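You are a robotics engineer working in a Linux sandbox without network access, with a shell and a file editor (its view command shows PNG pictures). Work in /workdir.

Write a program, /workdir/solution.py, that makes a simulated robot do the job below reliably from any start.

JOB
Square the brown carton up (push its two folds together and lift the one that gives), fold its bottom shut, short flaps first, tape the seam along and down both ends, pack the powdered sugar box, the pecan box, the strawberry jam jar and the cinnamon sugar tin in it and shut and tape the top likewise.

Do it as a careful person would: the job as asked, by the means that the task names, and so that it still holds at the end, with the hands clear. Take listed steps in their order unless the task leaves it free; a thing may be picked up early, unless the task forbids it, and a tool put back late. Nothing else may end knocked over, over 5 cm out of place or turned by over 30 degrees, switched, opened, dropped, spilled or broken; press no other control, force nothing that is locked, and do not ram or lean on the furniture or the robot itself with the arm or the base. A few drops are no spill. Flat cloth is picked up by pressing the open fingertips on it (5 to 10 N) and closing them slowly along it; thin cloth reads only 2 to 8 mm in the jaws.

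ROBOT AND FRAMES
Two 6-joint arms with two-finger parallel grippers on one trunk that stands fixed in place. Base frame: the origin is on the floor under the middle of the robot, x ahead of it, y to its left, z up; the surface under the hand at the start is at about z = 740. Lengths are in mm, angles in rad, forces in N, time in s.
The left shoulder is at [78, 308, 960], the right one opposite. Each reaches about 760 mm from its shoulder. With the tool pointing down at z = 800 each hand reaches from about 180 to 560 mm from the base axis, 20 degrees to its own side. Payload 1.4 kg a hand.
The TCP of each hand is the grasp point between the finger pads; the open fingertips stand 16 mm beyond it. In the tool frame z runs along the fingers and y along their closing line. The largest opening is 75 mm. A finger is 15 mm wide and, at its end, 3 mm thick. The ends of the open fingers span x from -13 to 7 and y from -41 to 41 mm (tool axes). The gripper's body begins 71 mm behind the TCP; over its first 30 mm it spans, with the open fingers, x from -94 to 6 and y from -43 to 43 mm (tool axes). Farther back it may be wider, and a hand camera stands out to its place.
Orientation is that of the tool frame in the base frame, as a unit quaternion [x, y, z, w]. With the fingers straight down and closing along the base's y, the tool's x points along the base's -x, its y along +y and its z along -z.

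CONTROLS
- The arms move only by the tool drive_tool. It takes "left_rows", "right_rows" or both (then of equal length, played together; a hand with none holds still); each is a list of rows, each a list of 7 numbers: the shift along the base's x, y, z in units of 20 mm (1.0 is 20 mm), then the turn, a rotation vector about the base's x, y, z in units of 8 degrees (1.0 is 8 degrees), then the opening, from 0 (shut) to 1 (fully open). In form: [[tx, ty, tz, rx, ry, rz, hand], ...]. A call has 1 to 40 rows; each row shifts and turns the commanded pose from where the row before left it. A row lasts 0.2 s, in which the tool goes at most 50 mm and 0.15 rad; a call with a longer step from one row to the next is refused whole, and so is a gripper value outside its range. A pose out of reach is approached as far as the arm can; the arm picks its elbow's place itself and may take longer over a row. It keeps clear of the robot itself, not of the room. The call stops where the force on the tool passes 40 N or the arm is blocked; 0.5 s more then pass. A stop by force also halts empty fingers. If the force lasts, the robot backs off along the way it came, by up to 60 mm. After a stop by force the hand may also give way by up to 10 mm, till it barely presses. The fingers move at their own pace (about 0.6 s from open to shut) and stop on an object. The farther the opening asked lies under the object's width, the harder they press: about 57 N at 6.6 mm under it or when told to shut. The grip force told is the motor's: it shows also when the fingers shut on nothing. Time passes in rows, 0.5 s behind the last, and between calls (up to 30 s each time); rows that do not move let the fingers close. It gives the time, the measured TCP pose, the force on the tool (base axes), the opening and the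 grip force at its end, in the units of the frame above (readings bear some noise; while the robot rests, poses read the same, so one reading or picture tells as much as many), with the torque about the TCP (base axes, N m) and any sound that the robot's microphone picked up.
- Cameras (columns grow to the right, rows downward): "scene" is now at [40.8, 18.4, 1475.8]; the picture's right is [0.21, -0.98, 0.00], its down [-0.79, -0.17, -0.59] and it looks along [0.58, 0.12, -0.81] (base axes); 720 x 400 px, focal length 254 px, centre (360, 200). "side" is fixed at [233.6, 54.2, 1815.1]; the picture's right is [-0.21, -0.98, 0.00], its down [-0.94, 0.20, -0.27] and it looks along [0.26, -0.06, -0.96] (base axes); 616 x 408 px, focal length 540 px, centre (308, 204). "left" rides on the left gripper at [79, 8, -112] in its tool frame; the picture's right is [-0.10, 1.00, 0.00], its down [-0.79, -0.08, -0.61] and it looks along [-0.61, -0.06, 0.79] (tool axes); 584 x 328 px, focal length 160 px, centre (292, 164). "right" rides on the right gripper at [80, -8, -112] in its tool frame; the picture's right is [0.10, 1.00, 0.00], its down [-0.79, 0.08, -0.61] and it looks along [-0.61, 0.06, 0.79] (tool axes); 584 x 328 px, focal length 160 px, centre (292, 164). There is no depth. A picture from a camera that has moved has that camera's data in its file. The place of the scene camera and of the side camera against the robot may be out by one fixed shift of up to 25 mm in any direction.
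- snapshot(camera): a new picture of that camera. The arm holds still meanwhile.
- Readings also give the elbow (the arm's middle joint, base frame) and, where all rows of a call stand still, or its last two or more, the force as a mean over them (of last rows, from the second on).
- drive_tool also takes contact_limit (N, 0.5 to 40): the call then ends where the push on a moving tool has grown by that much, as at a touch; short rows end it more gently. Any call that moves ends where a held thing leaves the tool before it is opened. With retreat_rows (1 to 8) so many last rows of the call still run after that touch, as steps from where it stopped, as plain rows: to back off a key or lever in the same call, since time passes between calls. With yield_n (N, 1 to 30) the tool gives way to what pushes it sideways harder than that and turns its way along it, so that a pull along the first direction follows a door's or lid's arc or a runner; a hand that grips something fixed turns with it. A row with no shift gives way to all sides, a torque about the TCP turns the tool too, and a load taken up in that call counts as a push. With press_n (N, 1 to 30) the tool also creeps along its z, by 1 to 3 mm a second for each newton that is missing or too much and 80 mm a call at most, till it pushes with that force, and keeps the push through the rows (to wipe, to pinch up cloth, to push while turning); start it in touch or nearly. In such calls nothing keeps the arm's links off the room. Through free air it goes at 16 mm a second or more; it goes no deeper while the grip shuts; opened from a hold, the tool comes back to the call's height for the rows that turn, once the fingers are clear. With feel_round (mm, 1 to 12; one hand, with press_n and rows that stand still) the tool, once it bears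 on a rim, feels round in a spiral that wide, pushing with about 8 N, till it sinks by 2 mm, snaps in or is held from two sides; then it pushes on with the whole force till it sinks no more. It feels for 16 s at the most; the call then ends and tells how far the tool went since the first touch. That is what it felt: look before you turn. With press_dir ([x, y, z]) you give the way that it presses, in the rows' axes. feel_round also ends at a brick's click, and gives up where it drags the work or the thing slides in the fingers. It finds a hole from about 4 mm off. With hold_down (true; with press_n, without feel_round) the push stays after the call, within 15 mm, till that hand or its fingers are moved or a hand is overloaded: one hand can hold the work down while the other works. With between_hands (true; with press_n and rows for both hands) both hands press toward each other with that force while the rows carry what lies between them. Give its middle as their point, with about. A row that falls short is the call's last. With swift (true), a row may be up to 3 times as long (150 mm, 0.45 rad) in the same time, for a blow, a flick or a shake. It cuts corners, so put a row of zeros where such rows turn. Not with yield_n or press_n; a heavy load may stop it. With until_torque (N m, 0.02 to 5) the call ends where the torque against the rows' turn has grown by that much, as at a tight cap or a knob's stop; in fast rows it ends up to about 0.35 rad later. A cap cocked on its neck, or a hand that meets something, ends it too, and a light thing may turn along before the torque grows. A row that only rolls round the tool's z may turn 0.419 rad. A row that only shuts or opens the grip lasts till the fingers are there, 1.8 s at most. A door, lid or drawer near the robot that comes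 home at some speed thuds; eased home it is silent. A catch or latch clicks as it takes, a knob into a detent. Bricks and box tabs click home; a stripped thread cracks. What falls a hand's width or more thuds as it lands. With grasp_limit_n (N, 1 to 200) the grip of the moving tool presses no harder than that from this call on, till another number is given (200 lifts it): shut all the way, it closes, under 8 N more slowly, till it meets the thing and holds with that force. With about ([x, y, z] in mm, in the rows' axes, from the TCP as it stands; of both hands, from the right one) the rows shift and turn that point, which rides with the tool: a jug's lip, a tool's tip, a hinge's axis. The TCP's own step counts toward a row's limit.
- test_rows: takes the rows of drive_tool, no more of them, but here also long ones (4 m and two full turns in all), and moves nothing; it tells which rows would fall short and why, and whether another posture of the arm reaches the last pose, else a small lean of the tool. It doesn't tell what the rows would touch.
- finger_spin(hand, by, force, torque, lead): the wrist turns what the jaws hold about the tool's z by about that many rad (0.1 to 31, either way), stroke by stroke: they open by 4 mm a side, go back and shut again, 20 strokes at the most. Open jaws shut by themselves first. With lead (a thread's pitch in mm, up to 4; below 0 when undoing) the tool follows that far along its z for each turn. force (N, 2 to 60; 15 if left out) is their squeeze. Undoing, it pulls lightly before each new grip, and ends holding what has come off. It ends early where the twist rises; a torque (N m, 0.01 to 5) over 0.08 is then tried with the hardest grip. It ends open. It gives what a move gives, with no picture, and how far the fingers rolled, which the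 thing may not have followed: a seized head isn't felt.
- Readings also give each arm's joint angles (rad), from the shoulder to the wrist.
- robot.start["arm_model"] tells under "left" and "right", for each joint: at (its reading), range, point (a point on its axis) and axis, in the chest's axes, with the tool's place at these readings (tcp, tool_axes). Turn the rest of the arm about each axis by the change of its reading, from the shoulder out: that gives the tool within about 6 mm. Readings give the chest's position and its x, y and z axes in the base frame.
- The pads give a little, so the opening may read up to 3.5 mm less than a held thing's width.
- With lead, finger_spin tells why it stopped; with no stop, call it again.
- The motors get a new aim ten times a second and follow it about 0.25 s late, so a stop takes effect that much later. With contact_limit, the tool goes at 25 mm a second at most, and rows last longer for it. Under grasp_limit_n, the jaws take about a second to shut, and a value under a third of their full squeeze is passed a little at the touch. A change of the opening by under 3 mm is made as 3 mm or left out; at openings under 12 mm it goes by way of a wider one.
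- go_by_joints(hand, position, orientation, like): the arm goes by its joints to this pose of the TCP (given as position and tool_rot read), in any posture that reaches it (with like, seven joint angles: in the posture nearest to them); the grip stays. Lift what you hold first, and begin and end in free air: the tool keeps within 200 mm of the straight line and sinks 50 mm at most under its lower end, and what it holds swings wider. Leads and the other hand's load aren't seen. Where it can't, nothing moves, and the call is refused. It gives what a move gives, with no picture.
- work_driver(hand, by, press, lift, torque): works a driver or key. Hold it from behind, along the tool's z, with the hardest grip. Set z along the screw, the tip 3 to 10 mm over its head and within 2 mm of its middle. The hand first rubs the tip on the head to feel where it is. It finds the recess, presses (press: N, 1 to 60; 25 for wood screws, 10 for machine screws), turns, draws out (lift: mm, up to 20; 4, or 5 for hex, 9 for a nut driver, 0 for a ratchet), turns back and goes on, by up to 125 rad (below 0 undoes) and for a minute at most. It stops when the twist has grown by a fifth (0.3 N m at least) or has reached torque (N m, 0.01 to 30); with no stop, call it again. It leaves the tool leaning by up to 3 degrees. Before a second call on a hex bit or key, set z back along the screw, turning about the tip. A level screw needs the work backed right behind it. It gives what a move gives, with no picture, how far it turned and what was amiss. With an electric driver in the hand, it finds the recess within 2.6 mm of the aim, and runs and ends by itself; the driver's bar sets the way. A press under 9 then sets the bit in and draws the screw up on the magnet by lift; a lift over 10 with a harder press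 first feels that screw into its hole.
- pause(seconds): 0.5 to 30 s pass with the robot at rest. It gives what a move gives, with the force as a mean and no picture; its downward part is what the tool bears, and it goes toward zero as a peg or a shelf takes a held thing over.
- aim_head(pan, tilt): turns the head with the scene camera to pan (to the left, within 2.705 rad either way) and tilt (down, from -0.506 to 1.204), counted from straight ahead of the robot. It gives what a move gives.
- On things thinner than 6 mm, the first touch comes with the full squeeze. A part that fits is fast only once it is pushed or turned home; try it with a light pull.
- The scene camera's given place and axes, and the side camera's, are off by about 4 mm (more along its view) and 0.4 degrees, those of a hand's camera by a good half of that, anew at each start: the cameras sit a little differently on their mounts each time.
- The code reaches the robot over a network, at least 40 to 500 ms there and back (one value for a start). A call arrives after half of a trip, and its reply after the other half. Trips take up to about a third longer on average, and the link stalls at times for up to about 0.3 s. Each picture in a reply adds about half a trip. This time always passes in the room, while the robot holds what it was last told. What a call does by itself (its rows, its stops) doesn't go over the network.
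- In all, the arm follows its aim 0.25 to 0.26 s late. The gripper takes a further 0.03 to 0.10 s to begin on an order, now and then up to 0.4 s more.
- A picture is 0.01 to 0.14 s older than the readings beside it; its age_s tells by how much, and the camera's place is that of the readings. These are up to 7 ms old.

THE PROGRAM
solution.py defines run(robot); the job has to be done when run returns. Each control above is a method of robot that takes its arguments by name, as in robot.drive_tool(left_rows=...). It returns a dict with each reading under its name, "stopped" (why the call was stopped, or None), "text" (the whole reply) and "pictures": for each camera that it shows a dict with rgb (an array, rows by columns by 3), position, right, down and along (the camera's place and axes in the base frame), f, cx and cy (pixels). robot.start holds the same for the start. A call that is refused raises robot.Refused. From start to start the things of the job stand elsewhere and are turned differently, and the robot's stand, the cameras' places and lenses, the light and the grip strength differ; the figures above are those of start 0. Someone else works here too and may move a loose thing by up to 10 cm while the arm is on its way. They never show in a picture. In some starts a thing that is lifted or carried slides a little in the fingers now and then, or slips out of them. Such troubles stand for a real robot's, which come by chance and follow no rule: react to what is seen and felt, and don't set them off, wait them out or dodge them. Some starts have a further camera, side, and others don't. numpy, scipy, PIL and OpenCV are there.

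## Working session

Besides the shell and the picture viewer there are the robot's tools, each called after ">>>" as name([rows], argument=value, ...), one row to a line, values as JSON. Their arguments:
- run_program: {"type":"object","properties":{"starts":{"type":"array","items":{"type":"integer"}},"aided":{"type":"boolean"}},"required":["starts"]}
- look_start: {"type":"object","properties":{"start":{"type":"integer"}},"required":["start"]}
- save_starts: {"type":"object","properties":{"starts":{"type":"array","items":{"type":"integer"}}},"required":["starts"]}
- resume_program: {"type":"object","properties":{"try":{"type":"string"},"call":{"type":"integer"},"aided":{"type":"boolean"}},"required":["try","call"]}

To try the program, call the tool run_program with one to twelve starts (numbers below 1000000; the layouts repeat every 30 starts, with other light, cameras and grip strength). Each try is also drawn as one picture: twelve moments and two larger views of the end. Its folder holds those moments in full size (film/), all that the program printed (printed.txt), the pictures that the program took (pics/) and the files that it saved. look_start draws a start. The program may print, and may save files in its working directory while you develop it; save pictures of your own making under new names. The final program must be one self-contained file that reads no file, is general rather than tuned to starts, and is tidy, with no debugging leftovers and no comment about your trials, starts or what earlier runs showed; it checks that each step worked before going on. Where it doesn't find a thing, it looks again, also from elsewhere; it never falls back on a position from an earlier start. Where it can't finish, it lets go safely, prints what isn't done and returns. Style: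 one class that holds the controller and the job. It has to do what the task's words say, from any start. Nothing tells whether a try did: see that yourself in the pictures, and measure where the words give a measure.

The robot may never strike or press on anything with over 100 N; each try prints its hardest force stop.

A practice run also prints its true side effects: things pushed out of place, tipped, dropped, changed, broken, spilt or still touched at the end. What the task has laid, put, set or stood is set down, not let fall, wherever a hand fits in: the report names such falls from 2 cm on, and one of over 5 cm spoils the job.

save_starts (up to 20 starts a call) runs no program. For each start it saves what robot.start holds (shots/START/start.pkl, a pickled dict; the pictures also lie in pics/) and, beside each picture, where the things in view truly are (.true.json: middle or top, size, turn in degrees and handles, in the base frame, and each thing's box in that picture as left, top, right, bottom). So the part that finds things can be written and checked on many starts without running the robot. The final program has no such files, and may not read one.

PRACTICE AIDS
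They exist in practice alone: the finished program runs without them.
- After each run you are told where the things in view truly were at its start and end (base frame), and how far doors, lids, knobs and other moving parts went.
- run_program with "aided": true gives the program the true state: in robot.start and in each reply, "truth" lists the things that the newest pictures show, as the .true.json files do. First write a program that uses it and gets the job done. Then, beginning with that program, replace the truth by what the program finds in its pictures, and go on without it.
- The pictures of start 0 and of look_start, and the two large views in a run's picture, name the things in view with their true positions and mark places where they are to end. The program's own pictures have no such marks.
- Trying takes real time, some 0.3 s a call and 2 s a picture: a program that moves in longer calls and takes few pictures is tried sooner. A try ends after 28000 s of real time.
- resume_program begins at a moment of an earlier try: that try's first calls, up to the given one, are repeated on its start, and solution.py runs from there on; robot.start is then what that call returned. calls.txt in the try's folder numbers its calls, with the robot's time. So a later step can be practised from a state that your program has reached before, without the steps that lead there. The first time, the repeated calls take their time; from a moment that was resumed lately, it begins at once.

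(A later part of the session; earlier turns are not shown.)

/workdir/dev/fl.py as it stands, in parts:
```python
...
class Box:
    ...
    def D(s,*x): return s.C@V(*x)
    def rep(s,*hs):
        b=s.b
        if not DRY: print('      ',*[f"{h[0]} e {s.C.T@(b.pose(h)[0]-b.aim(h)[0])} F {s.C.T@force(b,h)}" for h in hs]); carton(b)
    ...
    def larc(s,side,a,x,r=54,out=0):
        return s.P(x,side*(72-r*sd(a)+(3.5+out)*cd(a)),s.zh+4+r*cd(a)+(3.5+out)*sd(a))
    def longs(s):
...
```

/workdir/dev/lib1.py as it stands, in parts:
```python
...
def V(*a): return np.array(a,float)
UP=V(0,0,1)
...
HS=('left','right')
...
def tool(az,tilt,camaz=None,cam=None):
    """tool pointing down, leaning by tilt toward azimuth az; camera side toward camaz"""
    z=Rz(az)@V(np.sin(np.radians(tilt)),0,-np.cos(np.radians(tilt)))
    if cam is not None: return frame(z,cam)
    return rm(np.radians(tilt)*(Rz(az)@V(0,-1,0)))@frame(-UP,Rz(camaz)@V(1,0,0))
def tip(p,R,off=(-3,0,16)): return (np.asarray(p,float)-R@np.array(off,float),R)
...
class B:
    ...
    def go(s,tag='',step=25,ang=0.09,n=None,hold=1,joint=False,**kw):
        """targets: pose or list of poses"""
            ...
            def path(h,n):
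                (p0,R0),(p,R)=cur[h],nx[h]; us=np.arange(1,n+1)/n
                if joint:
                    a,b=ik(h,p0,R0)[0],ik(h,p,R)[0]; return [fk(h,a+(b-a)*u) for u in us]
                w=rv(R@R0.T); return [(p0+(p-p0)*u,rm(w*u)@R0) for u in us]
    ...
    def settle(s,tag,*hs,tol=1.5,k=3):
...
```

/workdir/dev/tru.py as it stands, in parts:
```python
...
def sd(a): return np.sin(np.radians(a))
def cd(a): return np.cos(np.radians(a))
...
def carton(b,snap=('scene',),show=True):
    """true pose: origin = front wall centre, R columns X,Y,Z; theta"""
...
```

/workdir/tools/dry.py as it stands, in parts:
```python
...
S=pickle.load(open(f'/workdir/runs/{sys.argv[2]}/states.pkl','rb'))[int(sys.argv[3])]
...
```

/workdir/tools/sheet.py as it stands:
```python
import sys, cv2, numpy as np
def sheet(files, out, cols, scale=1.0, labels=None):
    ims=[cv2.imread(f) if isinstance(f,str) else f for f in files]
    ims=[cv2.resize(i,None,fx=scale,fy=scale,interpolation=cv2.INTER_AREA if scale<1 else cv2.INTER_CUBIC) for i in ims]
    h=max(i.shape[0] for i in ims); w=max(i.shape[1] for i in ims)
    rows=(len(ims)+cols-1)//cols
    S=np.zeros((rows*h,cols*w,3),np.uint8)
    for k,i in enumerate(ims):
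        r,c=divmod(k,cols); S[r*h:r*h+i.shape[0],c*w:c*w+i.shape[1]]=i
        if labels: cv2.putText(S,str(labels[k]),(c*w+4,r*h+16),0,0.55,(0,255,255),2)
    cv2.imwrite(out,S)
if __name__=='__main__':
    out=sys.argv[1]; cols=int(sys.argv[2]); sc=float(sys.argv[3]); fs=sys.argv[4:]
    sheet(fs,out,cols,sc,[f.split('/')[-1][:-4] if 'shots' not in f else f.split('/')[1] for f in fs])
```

```bash
cd /workdir; cat dev/lib1.py; cat dev/tru.py; cat dev/fl.py
```

```text
import numpy as np, time, json, os, pickle, sys
from scipy.spatial.transform import Rotation as Rot
np.set_printoptions(precision=1, suppress=True, linewidth=170)
def unit(v):
    v=np.asarray(v,float); return v/np.linalg.norm(v)
def frame(z,x):
    z=unit(z); x=np.asarray(x,float); x=unit(x-z*(x@z)); return np.c_[x,np.cross(z,x),z]
def Rz(d):
    c,s=np.cos(np.radians(d)),np.sin(np.radians(d)); return np.array([[c,-s,0],[s,c,0],[0,0,1]])
def Ry(d):
    c,s=np.cos(np.radians(d)),np.sin(np.radians(d)); return np.array([[c,0,s],[0,1,0],[-s,0,c]])
def Rx(d):
    c,s=np.cos(np.radians(d)),np.sin(np.radians(d)); return np.array([[1,0,0],[0,c,-s],[0,s,c]])
def rv(R): return Rot.from_matrix(R).as_rotvec()
def rm(w): return Rot.from_rotvec(w).as_matrix()
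def V(*a): return np.array(a,float)
UP=V(0,0,1)
DOWN=frame([0,0,-1],[-1,0,0])
LO=np.array([-148,-88,2,-88,-88,-118.]); HI=np.array([148,118,168,88,88,118.])
T0=np.array([[0,0,1],[0,1,0],[-1,0,0.]])
FR=np.array([0.36,0.98,1.05,1.3,1.05,0.8])
HS=('left','right')
KP=np.array([80,80,80,10,10,10.])
def base(h): return np.array([60,300 if h=='left' else -300,960.])
def ik(h,p,R):
    W=np.asarray(p,float)-166.3*R[:,2]-44*R[:,0]-base(h)
    q1=np.degrees(np.arctan2(W[1],W[0])); M=Rz(-q1)@R@T0.T
    z=M[:,0]; q5=np.degrees(np.arcsin(np.clip(z[1],-1,1))); ph=np.degrees(np.arctan2(-z[2],z[0]))
    if ph<-120: ph+=360
    N=Rz(-q5)@Ry(-ph)@M; q6=np.degrees(np.arctan2(N[2,1],N[1,1]))
    r=np.hypot(W[0],W[1])-20-74*np.cos(np.radians(ph)); hh=W[2]+74*np.sin(np.radians(ph))
    d=np.hypot(r,hh); a,b=264,252.3
    c=(d*d-a*a-b*b)/(2*a*b)
    e=np.arccos(np.clip(c,-1,1)); q2=np.degrees(np.arctan2(r,hh)-np.arctan2(b*np.sin(e),a+b*np.cos(e)))
    q3=np.degrees(e)+13.76; q4=ph-(q2+q3-90)
    q=np.array([q1,q2,q3,q4,q5,q6])
    return q,min((q-LO).min(),(HI-q).min(),np.degrees(e)-10-max(0,d-a-b))
def fk(h,q,full=False):
    R=Rz(q[0]); P=[base(h)+R@[20,0,0]]
    R=R@Ry(q[1]); P.append(P[-1]+R@[0,0,264]); R=R@Ry(q[2]-90); P.append(P[-1]+R@[245,0,60])
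    R=R@Ry(q[3]); P.append(P[-1]+R@[74,0,0]); R=R@Rz(q[4])@Rx(q[5])@T0
    p=P[-1]+R@[44,0,166.3]
    return (p,R,P) if full else (p,R)
def jac(h,q):
    p,R=fk(h,q); J=np.zeros((6,6))
    for j in range(6):
        d=np.zeros(6); d[j]=0.01; p2,R2=fk(h,q+d)
        J[:3,j]=(p2-p)/1000/np.radians(0.01); J[3:,j]=rv(R2@R.T)/np.radians(0.01)
    return J
def tool(az,tilt,camaz=None,cam=None):
    """tool pointing down, leaning by tilt toward azimuth az; camera side toward camaz"""
    z=Rz(az)@V(np.sin(np.radians(tilt)),0,-np.cos(np.radians(tilt)))
    if cam is not None: return frame(z,cam)
    return rm(np.radians(tilt)*(Rz(az)@V(0,-1,0)))@frame(-UP,Rz(camaz)@V(1,0,0))
def tip(p,R,off=(-3,0,16)): return (np.asarray(p,float)-R@np.array(off,float),R)
CAMP={'left':np.array([79,8,-112.]),'right':np.array([80,-8,-112.])}
class B:
    def __init__(s,robot):
        s.r=robot; s.last=robot.start; s.quiet=False
        if os.path.exists('/workdir/dev/resume.pkl') and robot.start['t']>0:
            st=pickle.load(open('/workdir/dev/resume.pkl','rb')); s.__dict__.update(st); s.n0=st['n']
        else:
            s.qd={h:s.q(h) for h in HS}; s.cmd={h:s.pose(h) for h in HS}
            s.fr={h:np.zeros(6) for h in HS}; s.load={h:np.zeros(6) for h in HS}
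            s.grip={h:min(1,s.last[h+'_grip_width']/75) for h in HS}; s.n=0; s.mem={}
        s.F=s.mem.setdefault('F',{h:np.zeros(3) for h in HS})
        s.states={}
    def call(s,name,**kw):
        r=getattr(s.r,name)(**kw); s.n+=1
        if 'left_position' in r: s.last=r
        else: s.last={**s.last,**{k:v for k,v in r.items() if k in('truth','pictures')}}
        return r
    def save(s):
        s.states[s.n]=pickle.loads(pickle.dumps({k:getattr(s,k) for k in ('qd','cmd','fr','load','grip','n','mem')}))
        pickle.dump(s.states,open('states.pkl','wb'))
    def pose(s,h):
        return np.array(s.last[h+'_position'],float), Rot.from_quat(s.last[h+'_tool_rot']).as_matrix()
    def q(s,h):
        j=np.degrees(s.last[h+'_joint angles']); g=-1 if h=='left' else 1
        return V(g*j[0],j[1],j[3],j[4],-g*(j[5]-90),g*j[6])
    def aim(s,h): return fk(h,s.qd[h])
    def show(s,tag,hs=HS):
        s.save()
        if s.quiet and not s.last['stopped']: return
        for h in hs:
            p,R=s.pose(h); a=s.aim(h)
            print(f"#{s.n} {tag} {h[0]} t{s.last['t']:.0f} p",p,'e',p-a[0],'dq',s.q(h)-s.qd[h],'F',np.array(s.last[h+'_ft_force']),'w',s.last[h+'_grip_width'],s.last['stopped'] or '')
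        for l in s.last['text'].split('\n'):
            if not l.startswith(('t:','left_','right_','chest','head','left joints','right joints','stop')): print('   >>',l[:250])
    def play(s,tag,paths,G={},hold=0,F={},**kw):
        rows={}
        for h,path in paths.items():
            p0,R0=s.cmd[h]; rr=[]; g=float(G.get(h,s.grip[h]))
            F0=s.F[h]; F1=np.array(F.get(h,F0),float); s.F[h]=F1
            for i,q in enumerate(path):
                Fi=F0+(F1-F0)*(i+1)/len(path); ff=0
                W=s.mem.get('W'+h)
                if Fi.any() or W:
                    Rq=fk(h,q)[1]; w=np.r_[Fi,np.cross(Rq@s.mem.get('at'+h,V(0,0,0)),Fi)/1000]
                    if W: w=w+np.r_[UP*W[0],np.cross(Rq@W[1],UP*W[0])/1000]
                    ff=np.degrees(jac(h,q).T@w/KP)
                s.fr[h]=np.clip(s.fr[h]+6*(q-s.qd[h]),-FR,FR); s.qd[h]=q
                p,R=fk(h,np.clip(q+s.fr[h]+s.load[h]+ff,LO+[0,0,16,.5,.5,.5],HI-.5))
                d=p-p0; w=rv(R@R0.T); k=min(1,49/(np.linalg.norm(d)+1e-9),0.148/(np.linalg.norm(w)+1e-9)); d*=k; w*=k
                rr.append([*map(float,d/20),*map(float,np.degrees(w)/8),g]); p0,R0=p0+d,rm(w)@R0
            rows[h+'_rows']=rr+[[0,0,0,0,0,0,g]]*hold; s.cmd[h]=(p0,R0); s.grip[h]=g
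        N=len(next(iter(rows.values())))
        for k in range(0,N,40):
            s.call('drive_tool',**{a:b[k:k+40] for a,b in rows.items()},**kw)
            if s.last['stopped'] and 'left the tool' in s.last['stopped']:
                print('   ..',tag,s.last['stopped'][:40],[s.pose(h)[0]-s.aim(h)[0] for h in HS])
                import re; i=k+int(re.search(r'row (\d+)',s.last['stopped']).group(1))-1
                for h in HS: s.cmd[h]=s.pose(h)
                n=len(next(iter(paths.values())))-min(i,N-hold-1)
                return s.play(tag,{h:[paths[h][-n]]*2+paths[h][-n:] if h in paths else [s.qd[h]]*(n+2) for h in HS},{},hold,{},**kw)
            if s.last['stopped'] or 'out of reach' in s.last['text']:
                for h in paths: s.cmd[h]=s.pose(h); s.qd[h]=s.q(h); s.fr[h]=np.zeros(6); s.F[h]=np.zeros(3)
                break
        s.show(tag,list(paths)); return s.last
    def go(s,tag='',step=25,ang=0.09,n=None,hold=1,joint=False,**kw):
        """targets: pose or list of poses"""
        T={h:kw.pop(h) for h in HS if h in kw}
        G={h:kw.pop('g'+h[0]) for h in HS if 'g'+h[0] in kw}
        F={h:kw.pop('f'+h[0]) for h in HS if 'f'+h[0] in kw}
        for h in [*G,*F]:
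            if h not in T: T[h]=s.aim(h)
        T={h:(t if isinstance(t,list) else [t]) for h,t in T.items()}
        K=max(len(t) for t in T.values())
        cur={h:s.aim(h) for h in T}; out={h:[] for h in T}
        for k in range(K):
            nx={}
            for h,t in T.items():
                p,R=t[min(k,len(t)-1)]; nx[h]=(np.array(p,float),cur[h][1] if R is None else R)
            def path(h,n):
                (p0,R0),(p,R)=cur[h],nx[h]; us=np.arange(1,n+1)/n
                if joint:
                    a,b=ik(h,p0,R0)[0],ik(h,p,R)[0]; return [fk(h,a+(b-a)*u) for u in us]
                w=rv(R@R0.T); return [(p0+(p-p0)*u,rm(w*u)@R0) for u in us]
            m=n or 1
            if n is None:
                for h in T:
                    P=[cur[h]]+path(h,6)
                    for a,b in zip(P,P[1:]): m=max(m,int(np.ceil(6*max(np.linalg.norm(a[0]-b[0])/step,np.linalg.norm(rv(b[1]@a[1].T))/ang)-1e-6)))
            for h in T:
                q,mg=ik(h,*nx[h])
                if mg<0: print('   !! unreachable',tag,h,nx[h][0],q,mg)
                out[h]+=[ik(h,*x)[0] for x in path(h,m)]
            cur=nx
        return s.play(tag,out,G,hold,F,**kw)
    def settle(s,tag,*hs,tol=1.5,k=3):
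        for i in range(k):
            todo=[h for h in hs if np.linalg.norm(s.pose(h)[0]-s.aim(h)[0])>tol or np.abs(s.q(h)-s.qd[h]).max()>0.7]
            if not todo: break
            for h in todo:
                e=np.clip(s.qd[h],LO+1,HI-1)-s.q(h); same=(e*s.fr[h]>=0)
                s.load[h]=s.load[h]+e
                s.fr[h]=np.where(same|(np.abs(e)<0.15),s.fr[h],np.clip(s.fr[h]+6*e,-FR,FR))
            qq=s.quiet; s.quiet=True
            s.play(tag,{h:[s.qd[h]] for h in todo},hold=2); s.quiet=qq
        s.show(tag+'*',hs)
    def snap(s,*cs):
        for c in cs: r=s.call('snapshot',camera=c)
        s.save(); return r
    def truth(s): return {t['name'].replace('brown carton ','').replace('brown ',''):t for t in s.last['truth']}
    def state(s,tag=''):
        T=s.truth(); c=T.get('carton'); i=T.get('inside')
        print('   ~',tag,'C',c and (c['centre'],c['yaw'],c['tilt']),'I',i and i['top'],' '.join(f"{''.join(w[:1] for w in n.split()) if 'wall' in n else n[0]+n.split()[1][0].upper()}={t['now']:g}" for n,t in sorted(T.items(),key=lambda x:x[0].split()[1:]+[x[0]]) if 'now' in t))
    def tipz(s,h):
        p,R=s.pose(h); return (p+R@V(-3,0,16))[2]-740
def look(h,pos,at,up):
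    a=unit(V(*at)-V(*pos)); Rc=frame(a,up); s=1 if h=='right' else -1
    Rt=Rc@frame(V(-0.61,0.06*s,0.79),V(0.79,-0.08*s,0.61)).T
    return V(*pos)-Rt@CAMP[h],Rt
def lookat(h,pos,at,zmin=800,leads=(15,25)):
    best=None; pos=V(*pos); d=unit(V(*at)-pos); u0=unit(np.cross(d,V(0.01,0.02,1)))
    for a in range(0,360,15):
        for lead in leads:
            up=rm(d*np.radians(a))@u0
            p,R=look(h,pos,pos+d*np.cos(np.radians(lead))-up*np.sin(np.radians(lead)),up); m=ik(h,p,R)[1]
            m=min(m,(min((p+R@V(*x))[2] for x in [(0,0,16),(-94,60,-71),(-94,-60,-71),(95,0,-112)])-zmin)/2)
            if best is None or m>best[0]: best=(m,p,R)
    if best[0]<0: print('  !! lookat',best[0])
    return best[1:]
from scipy.optimize import least_squares
def sd(a): return np.sin(np.radians(a))
def cd(a): return np.cos(np.radians(a))
def AZ(a): return V(cd(a),sd(a),0)
def azof(v): return np.degrees(np.arctan2(v[1],v[0]))
def carton(b,snap=('scene',),show=True):
    """true pose: origin = front wall centre, R columns X,Y,Z; theta"""
    if snap: b.snap(*snap)
    T=b.truth(); th=b.mem.get('th',2.)
    for k,f in (('left wall',lambda v:v),('right wall',lambda v:v),('back wall',lambda v:180-v)):
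        if k in T: th=f(T[k]['now']); break
    u=V(cd(th),0,sd(th)); n=V(-sd(th),0,cd(th))
    W={'front':V(0,0,0),'left':V(-100,0,1.9)+70*u+1.9*n,'right':V(100,0,1.9)+70*u-1.9*n,'back':V(0,0,3.8)+140*u}
    M=[];Q=[]
    if 'carton' in T and T['carton']['size'][2]<10: M.append(V(0,0,0)); Q.append(T['carton']['centre'])
    for w,c in W.items():
        if w+' wall' in T: M.append(c); Q.append(T[w+' wall']['centre'])
        for e,s in(('bottom',-1),('top',1)):
            t=T.get(f'{w} {e} flap')
            if t: M.append(c+V(0,s*(55.6 if w in('front','back') else 51.8),0)); Q.append(t['pivot'])
    M=np.array(M);Q=np.array(Q,float)
    R=Rot.align_vectors(Q-Q.mean(0),M-M.mean(0))[0].as_matrix(); O=Q.mean(0)-R@M.mean(0)
    b.mem['th']=th; c=O+R@(V(0,0,1.9)+70*u)
    fl=' '.join(f"{n[0]}{n.split()[1][0].upper()}={t['now']:.0f}" for n,t in sorted(T.items(),key=lambda x:x[0].split()[1:]+[x[0]]) if 'flap' in n and abs(t['now'])>1.5)
    if show: print(f"   ~#{b.n} th {th:.0f} c",c,f"Xaz {azof(R[:,0]):.0f} up",(R[2]*100).round(),fl,f'res{np.abs(M@R.T+O-Q).max():.0f}',[k for k in T if 'tape' in k and 'gun' not in k] or '')
    return O,R,th,c
def margin(h,poses): return min(ik(h,*x)[1] for x in poses)
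HAND=np.array([(x,y*s,z) for s in(1,-1) for x,y,z in [(-3,41,16),(6,43,-71),(-94,43,-71),(-94,43,-101),(95,15,-110),(95,15,-135),(-10,35,-166),(-78,35,-166),(-44,45,-200)]],float)
def turn_path(c0,R0,c1,R1,n=6):
    w=rv(R1@R0.T); out=[]
    for u in np.linspace(0,1,n+1):
        R=rm(w*u)@R0; c=c0+(c1-c0)*u
        c[2]=740+np.abs(R[2])@V(104,127,74)+8; out.append((c,R))
    return [(c0,R0)]+out+[(c1,R1)]
def squeeze_grip(h,path,show=True):
    c0,R0=path[0]; X=R0[:,0]*np.sign(-R0[1,0]); s=1 if h=='left' else -1; fw=np.cross(UP,X); best=[]
    for al in (20,25,30,37,44):
        for be in range(-10,100,10):
            r=fw*cd(be)-UP*sd(be); z=s*X*cd(al)+r*sd(al)
            for cs in ((1,-1) if al<=30 else (-1,)):
                p,R=tip(c0-s*X*104,frame(z,cs*r),(-12,0,16) if cs==1 else (6,0,16))
                loc=(R0.T@(p-c0),R0.T@R); P=[(c+Rc@loc[0],Rc@loc[1]) for c,Rc in path]
                zm=min((p+HAND[2:9].tolist()@R.T)[:,2].min() for p,R in P); zm=min(zm,min((p+HAND[11:]@R.T)[:,2].min() for p,R in P))
                best.append((min(margin(h,P),(zm-750)/2),al,be,cs,margin(h,P),zm,loc))
    best.sort(key=lambda x:-x[0])
    if show: print('   grip',h,[np.round(x[1:6]).tolist() for x in best[:5]])
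    return best[0][-1]
SHUT=np.array([(x,y*s,z) for s in(1,-1) for x,y,z in [(6,25,-40),(-50,25,-40),(6,65,-75),(-94,65,-75),(-94,43,-101),(95,15,-110),(95,15,-135),(-10,35,-166),(-78,35,-166),(-44,45,-200)]],float)
def pivot_poses(h,path,show=True):
    s=1 if h=='left' else -1; best=[]
    for az in range(30,111,10):
        for tilt in (40,50,60):
            for roll in range(0,360,30):
                R=tool(az,tilt,camaz=az+roll); P=[];cl=99;zm=1e9
                for c,Rc in path:
                    X=Rc[:,0]*np.sign(-Rc[1,0]); w=c-s*X*104; p,_=tip(w,R); P.append((p,R))
                    Q=p+SHUT@R.T; cl=min(cl,((Q-w)@(-s*X)).min()); zm=min(zm,Q[:,2].min())
                best.append((min(margin(h,P),(zm-790)/2,cl-8),az,tilt,roll,margin(h,P),zm,cl,P))
    best.sort(key=lambda x:-x[0])
    if show: print('   pivot',h,[np.round(x[1:7]).tolist() for x in best[:5]])
    return best[0][-1]
def force(b,h):
    """contact force on the world from joint deflection"""
    q=b.q(h); qc=ik(h,*b.cmd[h])[0]; tau=KP*np.radians(qc-q-b.load[h]-b.fr[h])
    J=jac(h,q)[:3]; W=1/(KP*np.radians(FR))
    return np.linalg.lstsq((J*W).T,tau*W,rcond=None)[0]
def flip(b,c0,R0,c1,R1,F=10):
    path=turn_path(c0,R0,c1,R1); loc=squeeze_grip('left',path,False); PR=pivot_poses('right',path,False)
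    PL=[(c+R@loc[0],R@loc[1]) for c,R in path]; XS=[R[:,0]*np.sign(-R[1,0]) for c,R in path]; X=XS[0]
    off=lambda x,d: (x[0]+d,x[1])
    def rep(): print('      e',[b.pose(h)[0]-b.aim(h)[0] for h in HS],'F',[force(b,h) for h in HS]); carton(b)
    b.go('over',left=off(PL[0],-X*40+UP*60),right=off(PR[0],X*40+UP*60),gl=1,gr=0,joint=True)
    b.go('dn',left=off(PL[0],-X*20),right=off(PR[0],X*20)); b.settle('s','left','right')
    b.go('in',left=PL[0],right=PR[0],step=5); rep()
    b.go('sq',fl=X*F/2,fr=-X*F/2,n=4); rep()
    b.go('sq',fl=X*F,fr=-X*F,n=4); rep()
    for i in range(1,len(path)):
        b.go('t',left=PL[i],right=PR[i],fl=XS[i]*F,fr=-XS[i]*F,step=10,ang=0.06,hold=0)
        rep()
    X=XS[-1]
    b.go('rel',left=off(PL[-1],-X*25),right=off(PR[-1],X*25),fl=(0,0,0),fr=(0,0,0),step=5); carton(b)
    b.go('away',left=off(PL[-1],-X*50+UP*40),right=off(PR[-1],X*30+UP*20+V(-40,0,0)))
def stand(b,c0,R0,c1,R1,gam=30):
    """lying box (centre c0, columns right, away, up); pinch upper near flap; near end goes up"""
    Rt=frame(V(cd(gam),sd(gam),0),V(-sd(gam),cd(gam),0)); pt=V(-35,-113,72)
    def hand(c,R,back=0,dip=0):
        Q=rm(np.radians(dip)*np.cross(Rt[:,2],-UP))@Rt; return c+R@(pt-Q[:,2]*back),R@Q
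    path=turn_path(c0,R0,c1,R1); print('   margins',[round(ik('left',*hand(c,R))[1]) for c,R in path])
    p,R=hand(c0,R0,70,12)
    b.go('over',left=(p+UP*30,R),gl=0.8,joint=True); b.go('pre',left=hand(c0,R0,50,10)); b.settle('s','left')
    b.go('in',left=hand(c0,R0,0,5),step=8); b.snap('left'); b.go('grip',gl=0,n=4); print('   w',b.last['left_grip_width']); carton(b)
    for i,(c,R) in enumerate(path[1:]):
        b.go('t',left=hand(c+UP*(12 if i<7 else 0),R),step=12,ang=0.07,hold=0)
        if i in(0,3,6,7): carton(b)
    b.go('open',gl=0.6,n=4); carton(b)
    b.go('out',left=(hand(c1,R1)[0]+UP*60-R1[:,0]*50,None)); carton(b)
def cloud(w=0):
    P=[]
    for s in (1,-1):
        for z in np.linspace(16,-71,8):
            for u in np.linspace(0,1,5):
                P.append((7+u*(-20-0.93*(16-z)),s*(w/2+3+0.2*(16-z)),z))
        for x in np.linspace(6,-94,6):
            for z in (-75,-90): P.append((x,s*62,z))
            for z in (-105,-135,-166,-200): P.append((-44+(x+44)*0.7,s*35,z))
        for x in np.linspace(6,95,6): P+=[(x,s*(16 if x>60 else 6),-104),(x,s*(16 if x>60 else 6),-130)]
    return np.array(P,float)
def boxdist(Q,lo,hi):
    d=np.maximum(np.array(lo)-Q,Q-np.array(hi)); return np.linalg.norm(np.maximum(d,0),axis=1)+np.minimum(d.max(1),0)
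DRY=False
class Box:
    def __init__(s,b,zh=918): s.b=b; s.zh=zh; s.loc()
    def loc(s):
        O,C,s.th,c=carton(s.b); s.az=azof(C[:,0]); s.c=V(*c[:2],0); s.C=Rz(s.az)
    def P(s,*x): return s.c+s.C@V(*x)
    def D(s,*x): return s.C@V(*x)
    def rep(s,*hs):
        b=s.b
        if not DRY: print('      ',*[f"{h[0]} e {s.C.T@(b.pose(h)[0]-b.aim(h)[0])} F {s.C.T@force(b,h)}" for h in hs]); carton(b)
    def arc(s,side,a,y,r=58,out=0):
        return s.P(side*(102-r*sd(a)+(4+out)*cd(a)),y,s.zh+r*cd(a)+(4+out)*sd(a))
    def ff(s,side,a,T,r=58): return -(s.D(side,0,0)*cd(a)+UP*sd(a))*T/r
    def straddle(s,side,a,w=75,**k):
        R=tool(0,np.interp(a,[30,120],[14,3]),camaz=s.az-90); off=V(-3,side*(w/2+1.5),16)
        s.b.mem['atright']=off
        return tip(s.arc(side,a,-35,**k),R,off)
    def sweep(s,h,side,pose,a0,a1,f=3.5,hold=None,r=56,da=12,H=102,ax=0):
        """closed-loop fold; pose(a, shift) -> tcp pose"""
        b=s.b; a=a0; shift=top=0; n=s.D(side,0,0) if ax==0 else s.D(0,side,0); log=[]
        if hold: p0=b.pose(hold)[0]; F0=b.F[hold].copy()
        for i in range(24):
            aim=min(a1,a+da); p,R=pose(aim); F=-(n*cd(aim-5)+UP*sd(aim-5))*f
            kw={h:(p+n*shift,R),'f'+h[0]:F}
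            if hold: kw['f'+hold[0]]=F0-F*V(1,1,0)
            b.go('sw',n=3,hold=0,**kw)
            if hold: u=(b.pose(hold)[0]-p0)@n; top=max(top,u); shift=u-top-4
            p,R=b.pose(h); t=p+R@b.mem['at'+h]-s.c-n*(H+shift)-UP*s.zh; rr=np.hypot(t@n,t[2])
            a=(np.degrees(np.arctan2(-t@n,t[2])+np.arcsin(4/max(rr,20)))+90)%360-90; lag=np.radians(aim-a)*r
            if DRY: a=aim; lag=0
            log.append(f'{a:.0f}/{rr:.0f}/{f:.1f}/{shift:.0f}')
            if a>a1-5: break
            f=np.clip(f+0.15*lag,0,9)
            if i%3==2 and not DRY: print('     ',*log); log=[]; carton(b)
        print('     ',*log); carton(b)
    def over(s,side,seq):
        for a,w in seq: s.b.go('a',right=s.straddle(side,a,w),gr=w/75,fr=-UP*3.5*sd(a),step=4)
        s.rep('right')
    def release(s,side):
        b=s.b
        b.go('rel',right=s.straddle(side,140,42),gr=42/75,fr=-UP*2,step=6); b.go('rel',right=s.straddle(side,117,54,r=54),gr=54/75,fr=(0,0,0),step=6)
        b.go('rel',right=(b.aim('right')[0]+UP*65,None),step=10); s.rep('right')
    def larc(s,side,a,x,r=54,out=0):
        return s.P(x,side*(72-r*sd(a)+(3.5+out)*cd(a)),s.zh+4+r*cd(a)+(3.5+out)*sd(a))
    def longs(s):
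        b=s.b; S={'left':1,'right':-1}; RL=tool(s.az,60,camaz=s.az+180); RR=tool(s.az+90,20,camaz=s.az-90)
        OFF={'left':V(-1,np.sign(RL[:,1]@s.D(0,1,0))*20,16),'right':V(-5,0,16)}
        for h in HS: b.mem['at'+h]=OFF[h]
        pose=lambda h,a,**k: tip(s.larc(S[h],a,-15 if h=='left' else 37,**k),RL if h=='left' else RR,OFF[h])
        up=lambda x,d:(x[0]+UP*d,x[1])
        b.go('up',right=(b.aim('right')[0]+UP*(s.zh+100-b.aim('right')[0][2]),RR),gl=37/75,gr=50/75)
        b.go('over',right=up(pose('right',0,out=35),45),left=(b.aim('left')[0]+UP*50,None))
        b.go('dn',right=pose('right',0,out=30),left=up(pose('left',0,out=17),45)); b.settle('s','left','right')
        b.go('dn',left=pose('left',0,out=17),step=8); s.rep('left','right')
        b.go('in',left=pose('left',0),right=pose('right',0,out=6),step=6); s.rep('left','right')
        f={h:3. for h in HS}; a={h:0 for h in HS}
        for i in range(14):
            aim=min(92,min(a.values())+14); kw={}; o=''
            for h in HS: kw[h]=pose(h,aim); kw['f'+h[0]]=-(s.D(0,S[h],0)*cd(aim-5)+UP*sd(aim-5))*f[h]
            b.go('sw',n=3,hold=0,**kw)
            for h in HS:
                p,R=b.pose(h); n=s.D(0,S[h],0); t=p+R@OFF[h]-s.c-n*72-UP*(s.zh+4); rr=np.hypot(t@n,t[2])
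                a[h]=np.degrees(np.arctan2(-t@n,t[2])+np.arcsin(3.5/max(rr,20))); o+=f' {a[h]:.0f}/{rr:.0f}/{f[h]:.1f}'
                f[h]=np.clip(f[h]+0.15*np.radians(aim-a[h])*54,0,10)
            print('     ',o); carton(b)
            if min(a.values())>87: break
```

```bash
cd /workdir; ls runs/050_start0 runs/050_start0/pics | tail -30; cat runs/050_start0/printed.txt | tail -50; cat tools/last.py; cat dev/e20.py; cat dev/geo.py; cat tools/dry.py
```

```text
265_scene.json
265_scene.png
267_scene.json
267_scene.png
269_scene.json
269_scene.png
271_scene.json
271_scene.png
273_scene.json
273_scene.png
275_scene.json
275_scene.png
277_scene.json
277_scene.png
279_scene.json
279_scene.png
281_scene.json
281_scene.png
283_scene.json
283_scene.png
285_scene.json
285_scene.png
287_scene.json
287_scene.png
289_scene.json
289_scene.png
290_left.json
290_left.png
291_right.json
291_right.png
   ~#203 th 87 c [ 444.5 -222.8  866.3] Xaz -58 up [  -0. -100.   -0.] lB=86 rB=87 res0 
       l e [ 0.9  0.6 -8.5] F [-2.4 -0.4  1.8] r e [-1.4 -0.2 -1.4] F [ 0.2 -0.1  0.8]
   ~#211 th 87 c [ 444.5 -222.8  866.3] Xaz -58 up [  -0. -100.   -0.] lB=86 rB=87 res0 
       l e [ 1.2 -0.9 -8.6] F [-2.6 -0.1  1.9] r e [0.6 0.3 4.2] F [ 0.1  0.5 -2.3]
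   ~#213 th 87 c [ 444.5 -222.8  866.3] Xaz -58 up [  -0. -100.   -0.] lB=86 rB=87 res0 
       14/46/3.0 13/59/3.0
   ~#215 th 88 c [ 445.7 -223.   866.3] Xaz -57 up [  -0. -100.   -0.] bB=4 fB=10 lB=86 rB=87 res0 
       15/45/3.0 21/60/3.2
   ~#217 th 88 c [ 447.  -221.3  866.3] Xaz -56 up [  -0. -100.   -0.] bB=6 fB=15 lB=86 rB=87 res1 
       17/46/4.6 25/57/4.0
   ~#219 th 88 c [ 446.7 -221.4  866.3] Xaz -56 up [  -0. -100.    0.] bB=7 fB=18 lB=86 rB=87 res1 
       20/46/6.3 27/58/4.6
   ~#221 th 88 c [ 446.7 -221.4  866.3] Xaz -56 up [  -0. -100.    0.] bB=7 fB=20 lB=86 rB=87 res1 
       23/46/8.0 29/57/5.3
   ~#223 th 88 c [ 445.4 -222.5  866.3] Xaz -56 up [  -0. -100.    0.] bB=8 fB=24 lB=86 rB=87 fT=2 res1 
       29/47/9.4 30/55/6.0
   ~#225 th 89 c [ 441.8 -224.3  866.5] Xaz -57 up [   0. -100.    0.] bB=9 fB=29 lB=86 rB=87 bT=-3 fT=4 res1 
       34/48/10.0 38/53/7.0
   ~#227 th 90 c [ 439.5 -225.8  866.3] Xaz -57 up [  -0. -100.   -0.] bB=10 fB=39 lB=86 rB=87 bT=-4 fT=5 res0 
       35/49/10.0 44/52/7.8
   ~#229 th 90 c [ 438.5 -226.   866.4] Xaz -57 up [   0. -100.    0.] bB=11 fB=46 lB=86 rB=87 bT=-4 fT=6 res0 
       36/49/10.0 49/51/8.3
   ~#231 th 90 c [ 437.5 -226.2  866.5] Xaz -58 up [   1. -100.    0.] bB=11 fB=51 lB=87 rB=87 bT=-4 fT=6 res1 
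       37/49/10.0 49/51/8.4
   ~#233 th 90 c [ 437.4 -226.3  866.5] Xaz -57 up [   1. -100.    0.] bB=11 fB=52 lB=87 rB=87 bT=-4 fT=6 res1 
       37/49/10.0 49/51/8.5
   ~#235 th 90 c [ 437.4 -226.2  866.5] Xaz -57 up [   0. -100.    0.] bB=12 fB=52 lB=87 rB=87 bT=-4 fT=6 res1 
       37/49/10.0 50/51/8.7
   ~#237 th 90 c [ 437.3 -226.4  866.5] Xaz -57 up [   1. -100.    0.] bB=12 fB=53 lB=87 rB=87 bT=-4 fT=6 res1 
       37/49/10.0 51/51/8.7
   ~#239 th 90 c [ 437.2 -226.4  866.5] Xaz -57 up [   1. -100.    0.] bB=12 fB=53 lB=87 rB=87 bT=-4 fT=6 res1 
       37/49/10.0 51/51/8.7
   ~#241 th 90 c [ 437.2 -226.4  866.5] Xaz -57 up [   1. -100.    0.] bB=12 fB=53 lB=87 rB=87 bT=-4 fT=6 res1 
       l e [-3.3 16.2  1.9] F [  0.5  -2.4 -10.8] r e [ 1.3 -3.9 -2.2] F [-0.3  0.2 -7.3]
   ~#243 th 90 c [ 437.1 -226.3  866.3] Xaz -57 up [   0. -100.    0.] bB=12 fB=53 lB=87 rB=87 bT=-4 fT=6 res0 
import sys,glob,os
sys.path.insert(0,'/workdir/tools')
from sheet import sheet
import cv2
# last.py run cols scale [filter or slice]
run=glob.glob(f'/workdir/runs/{sys.argv[1]}*')[0]; cols=int(sys.argv[2]); sc=float(sys.argv[3])
fs=sorted(glob.glob(run+'/pics/*.png'),key=lambda f:int(os.path.basename(f).split('_')[0]))
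fs=[f for f in fs if not os.path.basename(f).startswith('000')]
crop=None
for a in sys.argv[4:]:
    if a.count(',')==3: crop=list(map(int,a.split(',')))
    elif ':' in a: fs=eval('fs['+a+']')
    else: fs=[f for f in fs if any(k in os.path.basename(f) for k in a.split('+'))]
ims=[cv2.imread(f) for f in fs]
if crop: ims=[i[crop[1]:crop[3],crop[0]:crop[2]] for i in ims]
sheet(ims,'/workdir/view/a.png',cols,sc,[os.path.basename(f)[:-4] for f in fs]); print(len(fs))
def run(robot):
    b=B(robot); b.quiet=True; K=Box(b); P,D=K.P,K.D
    K.longs()
    b.go('press',fl=-UP*10,fr=-UP*8,n=4); K.rep('left','right'); b.snap('left','right')
"""rough solid model of hand and arm for clearance checks"""
import numpy as np
from lib1 import *
def boxes(w,h='right'):
    Bx=[]
    for s in (1,-1):
        for z0,z1 in zip(np.linspace(16,-71,9)[:-1],np.linspace(16,-71,9)[1:]):
            d=16-z1; t=3+0.2*d; y=sorted((s*w/2,s*(w/2+t)))
            Bx.append(((-13-0.93*max(0,d-5),y[0],z1),(7,y[1],z0),'tip' if d<25 else 'finger'))
    r=43+22*(1-w/75); cy=-8 if h=='right' else 8
    Bx+=[((-94,-r,-101),(6,r,-71),'rail'),((-80,-36,-215),(-8,36,-101),'motor'),((-8,cy-6,-150),(70,cy+6,-118),'camarm'),((64,cy-17,-132),(98,cy+17,-100),'cam')]
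    return Bx
_c={}
def points(w,h):
    k=(round(w/5),h)
    if k not in _c:
        P=[];N=[]
        for lo,hi,n in boxes(k[0]*5,h):
            g=np.stack(np.meshgrid(*[np.linspace(a,b,max(2,int(np.ceil((b-a)/6))+1)) for a,b in zip(lo,hi)],indexing='ij'),-1).reshape(-1,3)
            g=g[((g==np.array(lo))|(g==np.array(hi))).any(1)]; P.append(g); N+=[n]*len(g)
        _c[k]=(np.vstack(P),np.array(N))
    return _c[k]
def bdist(Q,lo,hi):
    d=np.maximum(np.array(lo)-Q,Q-np.array(hi)); return np.linalg.norm(np.maximum(d,0),axis=1)+np.minimum(d.max(1),0)
def world(h,p,R,w):
    P,N=points(w,h); return p+P@R.T,N
def links(h,p,R):
    P=fk(h,ik(h,p,R)[0],True)[2]
    return np.vstack([np.linspace(a,b,12) for a,b in zip(P[1:],P[2:])])
def handhand(L,Rr):
    Q,N=world('left',*L); p,R,w=Rr; q=(Q-p)@R; best=(1e9,'')
    for lo,hi,n in boxes(w):
        d=bdist(q,lo,hi); i=d.argmin()
        if d[i]<best[0]: best=(d[i],N[i]+'/'+n)
    a,b=links('left',*L[:2]),links('right',*Rr[:2]); Q2=world('right',*Rr)[0][::7]
    for A,Bq,r,n in ((a,b,80,'arm/arm'),(a,Q2,40,'arm/hand'),(b,Q[::7],40,'hand/arm')):
        d=np.linalg.norm(A[:,None]-Bq[None],axis=2).min()-r
        if d<best[0]: best=(d,n)
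    return best
def handboxes(h,p,R,w,c,C,panels,skip=('tip',)):
    Q,N=world(h,p,R,w); m=~np.isin(N,skip); Q,N=(Q[m]-c)@C,N[m]; best=(1e9,'')
    for n,(lo,hi) in panels.items():
        d=bdist(Q,lo,hi); i=d.argmin()
        if d[i]<best[0]: best=(d[i],N[i]+'/'+n)
    return best
def panels(zh=918,longs=True):
    top=zh+75 if longs else zh+6
    return {'front':((-102,-74,740),(102,-70,top)),'back':((-102,70,740),(102,74,top)),'lw':((-104,-70,740),(-100,70,zh+2)),'rw':((100,-70,740),(104,70,zh+2)),'table':((-900,-900,0),(900,900,740))}
"""dry.py exp.py run call cx cy az [zh] [nolong]: kinematic dry run of an experiment"""
import sys,pickle,os
sys.path.insert(0,'/workdir/dev'); os.chdir('/tmp')
import geo
from lib1 import *
src=open('/workdir/dev/lib1.py').read()+open('/workdir/dev/tru.py').read()+''.join(open('/workdir/dev/'+f).read() for f in sys.argv[1].split('+'))
S=pickle.load(open(f'/workdir/runs/{sys.argv[2]}/states.pkl','rb'))[int(sys.argv[3])]
cx,cy,az=map(float,sys.argv[4:7]); zh=float(sys.argv[7]) if len(sys.argv)>7 else 918; PAN=geo.panels(zh,len(sys.argv)<=8)
N={}; exec(src,N); B=N['B']; c=V(cx,cy,0); C=Rz(az)
def init(s,robot):
    s.__dict__.update(S); s.F=s.mem['F']; s.states={}; s.quiet=True; s.last={'stopped':None,'text':'','t':0,'left_grip_width':3,'right_grip_width':3,'truth':[]}
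def play(s,tag,paths,G={},hold=0,F={},**kw):
    for h,g in G.items(): s.grip[h]=g
    n=len(next(iter(paths.values()))); hh=(1e9,''); cl={h:(1e9,'') for h in paths}; mg={h:99 for h in paths}
    for i in sorted(set([*range(0,n,2),n-1])):
        for h in paths: s.qd[h]=paths[h][i]
        X={h:(*s.aim(h),max(0,s.grip[h])*75) for h in HS}; hh=min(hh,geo.handhand(X['left'],X['right']))
        for h in paths: cl[h]=min(cl[h],geo.handboxes(h,*X[h],c,C,PAN)); mg[h]=min(mg[h],ik(h,*X[h][:2])[1])
    print(f'{tag:6s}',*[f'{h[0]}: ik {mg[h]:.0f} box {cl[h][0]:.0f} {cl[h][1] if cl[h][0]<15 else ""};' for h in paths],f'hh {hh[0]:.0f} {hh[1]}' if hh[0]<40 else '')
    return s.last
B.__init__=init; B.play=play; B.settle=lambda s,*a,**k:None; B.snap=lambda s,*a:None; B.pose=lambda s,h:s.aim(h); B.q=lambda s,h:s.qd[h]; B.call=lambda s,*a,**k:s.last
N['carton']=lambda b,*a,**k:(c,np.c_[C[:,0],-UP,C[:,1]],90,c+UP*867); N['force']=lambda b,h:np.zeros(3); N['DRY']=True
N['run'](None)
```

```bash
cd /workdir; python3 - <<'E'
import sys; sys.path.insert(0,'tools')
from sheet import sheet
import cv2
r='runs/050_start0/pics/'
a=cv2.resize(cv2.imread(r+'289_scene.png')[70:270,240:460],None,fx=3,fy=3,interpolation=cv2.INTER_CUBIC)
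b=cv2.imread(r+'290_left.png'); c=cv2.imread(r+'291_right.png')
import numpy as np
o=np.zeros((660,660+584,3),np.uint8); o[:600,:660]=a; o[:328,660:]=b; o[330:658,660:]=c
cv2.imwrite('view/a.png',o)
E
```

```text
(no output)
```

View /workdir/view/a.png

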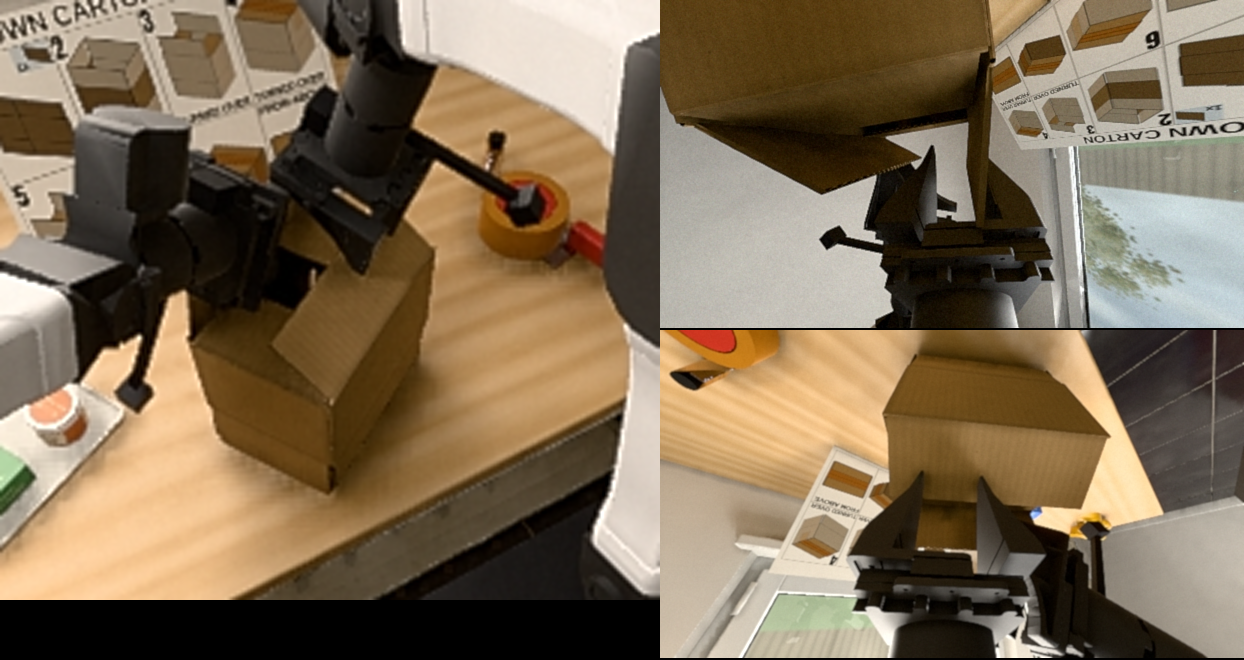

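```bash
cd /workdir; python3 - <<'E'
s=open('dev/fl.py').read()
i=s.index('    def longs(s):')
s=s[:i]+'''    def longs(s,xl=-50):
        b=s.b; S={'left':1,'right':-1}; RL=tool(s.az-8,56,camaz=s.az+172); RR=tool(s.az+90,20,camaz=s.az-90)
        OFF={'left':V(3,0,16),'right':V(-5,0,16)}
        for h in HS: b.mem['at'+h]=OFF[h]
        pose=lambda h,a,**k: tip(s.larc(S[h],a,xl if h=='left' else 37,**k),RL if h=='left' else RR,OFF[h])
        up=lambda x,d:(x[0]+UP*d,x[1])
        b.go('up',right=(b.aim('right')[0]+UP*(s.zh+100-b.aim('right')[0][2]),RR),gl=0,gr=50/75)
        b.go('over',right=up(pose('right',0,out=35),45),left=(b.aim('left')[0]+UP*50,None))
        b.go('dn',right=pose('right',0,out=30),left=up(pose('left',0,out=30),45))
        b.go('dn',left=pose('left',0,out=30),step=12); b.settle('s','left','right'); s.rep('left','right')
        b.go('in',left=pose('left',0,out=6),right=pose('right',0,out=6),step=6); s.rep('left','right')
        f={h:3. for h in HS}; a={h:0 for h in HS}
        for i in range(14):
            aim=min(94,min(a.values())+14); kw={}; o=''
            for h in HS: kw[h]=pose(h,aim); kw['f'+h[0]]=-(s.D(0,S[h],0)*cd(aim-5)+UP*sd(aim-5))*f[h]
            b.go('sw',n=3,hold=0,**kw)
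            for h in HS:
                p,R=b.pose(h); n=s.D(0,S[h],0); t=p+R@OFF[h]-s.c-n*72-UP*(s.zh+4); rr=np.hypot(t@n,t[2])
                a[h]=np.degrees(np.arctan2(-t@n,t[2])+np.arcsin(3.5/max(rr,20))); o+=f' {a[h]:.0f}/{rr:.0f}/{f[h]:.1f}'
                f[h]=np.clip(f[h]+0.15*np.radians(aim-a[h])*54,0,10)
            print('     ',o)
            if i%2: carton(b)
            if min(a.values())>87: break
'''
open('dev/fl.py','w').write(s)
E
python3 tools/dry.py fl.py+e20.py 049_start0 202 444.5 -222.8 -58 918 nolong | grep -v '^   '; tools/mk.sh dev/tru.py dev/fl.py dev/e20.py; python3 tools/res.py 049_start0 202; cat tools/res.py tools/mk.sh; cat dev/e9.py dev/e11.py
```

```text
up     r: ik 15 box 70 ; l: ik 32 box 166 ; 
over   l: ik 33 box 169 ; r: ik 16 box 100 ; 
dn     l: ik 26 box 109 ; r: ik 17 box 81 ; 
dn     l: ik 30 box 66 ; 
in     l: ik 40 box 61 ; r: ik 26 box 73 ; 
sw     l: ik 44 box 60 ; r: ik 27 box 68 ; 
sw     l: ik 46 box 57 ; r: ik 27 box 64 ; 
sw     l: ik 49 box 53 ; r: ik 28 box 58 ; 
sw     l: ik 51 box 49 ; r: ik 30 box 52 ; 
sw     l: ik 54 box 43 ; r: ik 31 box 46 ; 
sw     l: ik 56 box 33 ; r: ik 34 box 40 ; 
sw     l: ik 58 box 25 ; r: ik 36 box 34 ; 
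press  l: ik 59 box 25 ; r: ik 38 box 34 ; 
ok 202
import sys,pickle
# prepare dev/resume.pkl: run dir, call number in the controller's own count
S=pickle.load(open(f'/workdir/runs/{sys.argv[1]}/states.pkl','rb')); n=int(sys.argv[2])
pickle.dump(S[n],open('/workdir/dev/resume.pkl','wb')); print('ok',n)
#!/bin/bash
cd /workdir; cat dev/lib1.py "$@" > solution.py
def run(robot):
    b=B(robot); g=b.truth()['red tape gun']
    O=V(*g['centre'][:2],740); C=Rz(g['yaw']); P=lambda x,y,z: O+C@V(x,y,z)
    R=frame(-UP,C@V(1,0,0)); H=V(-70,-17,29)
    print(ik('right',P(*H),R))
    b.go('up',right=(P(*H)+V(-30,30,110),R),joint=True)
    b.go('dn',right=(P(*H)+V(0,0,45),R)); b.settle('s','right')
    b.go('dn',right=(P(*H),R),step=10); b.settle('s','right')
    b.snap('right')
    b.go('grip',gr=0,n=4)
    b.go('lift',right=(P(*H)+V(-10,10,100),R),step=10); b.snap('right'); print(b.truth().get('red tape gun'))
    b.mem['G']=(R.T@C,R.T@(O-P(*H)))
    # show: tool pointing left, roller down
    R2=frame(Rz(50)@V(1,0,0),-UP+Rz(50)@V(0,-1,0)*0.3); p2=V(470,-120,1080)
    print(ik('right',p2,R2))
    b.go('show',right=[(V(400,-450,950),tool(0,30,camaz=90)),(p2,R2)],joint=True); b.snap('scene'); print(b.truth().get('red tape gun'))
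    G=lambda x,y,z: b.pose('right')[0]+b.pose('right')[1]@(b.mem['G'][0]@V(x,y,z)+b.mem['G'][1])
    print('roller',G(143,-52,29))
def run(robot):
    b=B(robot); b.load['right'][:]=0
    GR,Gp=b.mem['G']; gt=lambda *x: GR@V(*x)+Gp
    b.mem['Wright']=(5.0,gt(20,-5,25)); b.mem['atright']=gt(143,-52,29)
    d=Rz(105)@V(1,0,0)
    def gun(p,phi):
        gx=-UP*np.cos(np.radians(phi))+d*np.sin(np.radians(phi)); gz=np.cross(-UP,-d)
        R=frame(gz,gx)@GR.T
        return V(*p)-R@gt(143,-52,29),R
    S=V(490,-445,756); ph=-35
    def ro():
        p,R=b.pose('right'); print('    roller',p+R@gt(143,-52,29), b.truth().get('red tape gun',{}).get('centre'))
    print(ik('right',*gun(S,ph)),ik('right',*gun(S+d*120,ph)))
    b.quiet=True
    b.go('m',right=gun(S+UP*40,ph),left=tip((520,-190,790),tool(-45,40,camaz=200)),gl=0,joint=True); b.settle('s','right','left'); ro()
    b.go('pin',left=tip((520,-190,745),tool(-45,40,camaz=200)),fl=-UP*10,step=10); b.quiet=False
    b.go('dn',right=gun(S,ph),step=8); ro()
    b.go('pr',fr=-UP*10,n=4,hold=5); ro(); b.snap('left')
    for s in (40,80,120):
        b.go(f'r{s}',right=gun(S+d*s,ph),step=6); ro()
        if s==120: b.snap('left','scene')
    print([n for n in b.truth()])
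    b.go('up',right=gun(S+d*130+UP*70,ph),fr=(0,0,0),step=8); ro(); b.snap('left','scene'); b.state()
```

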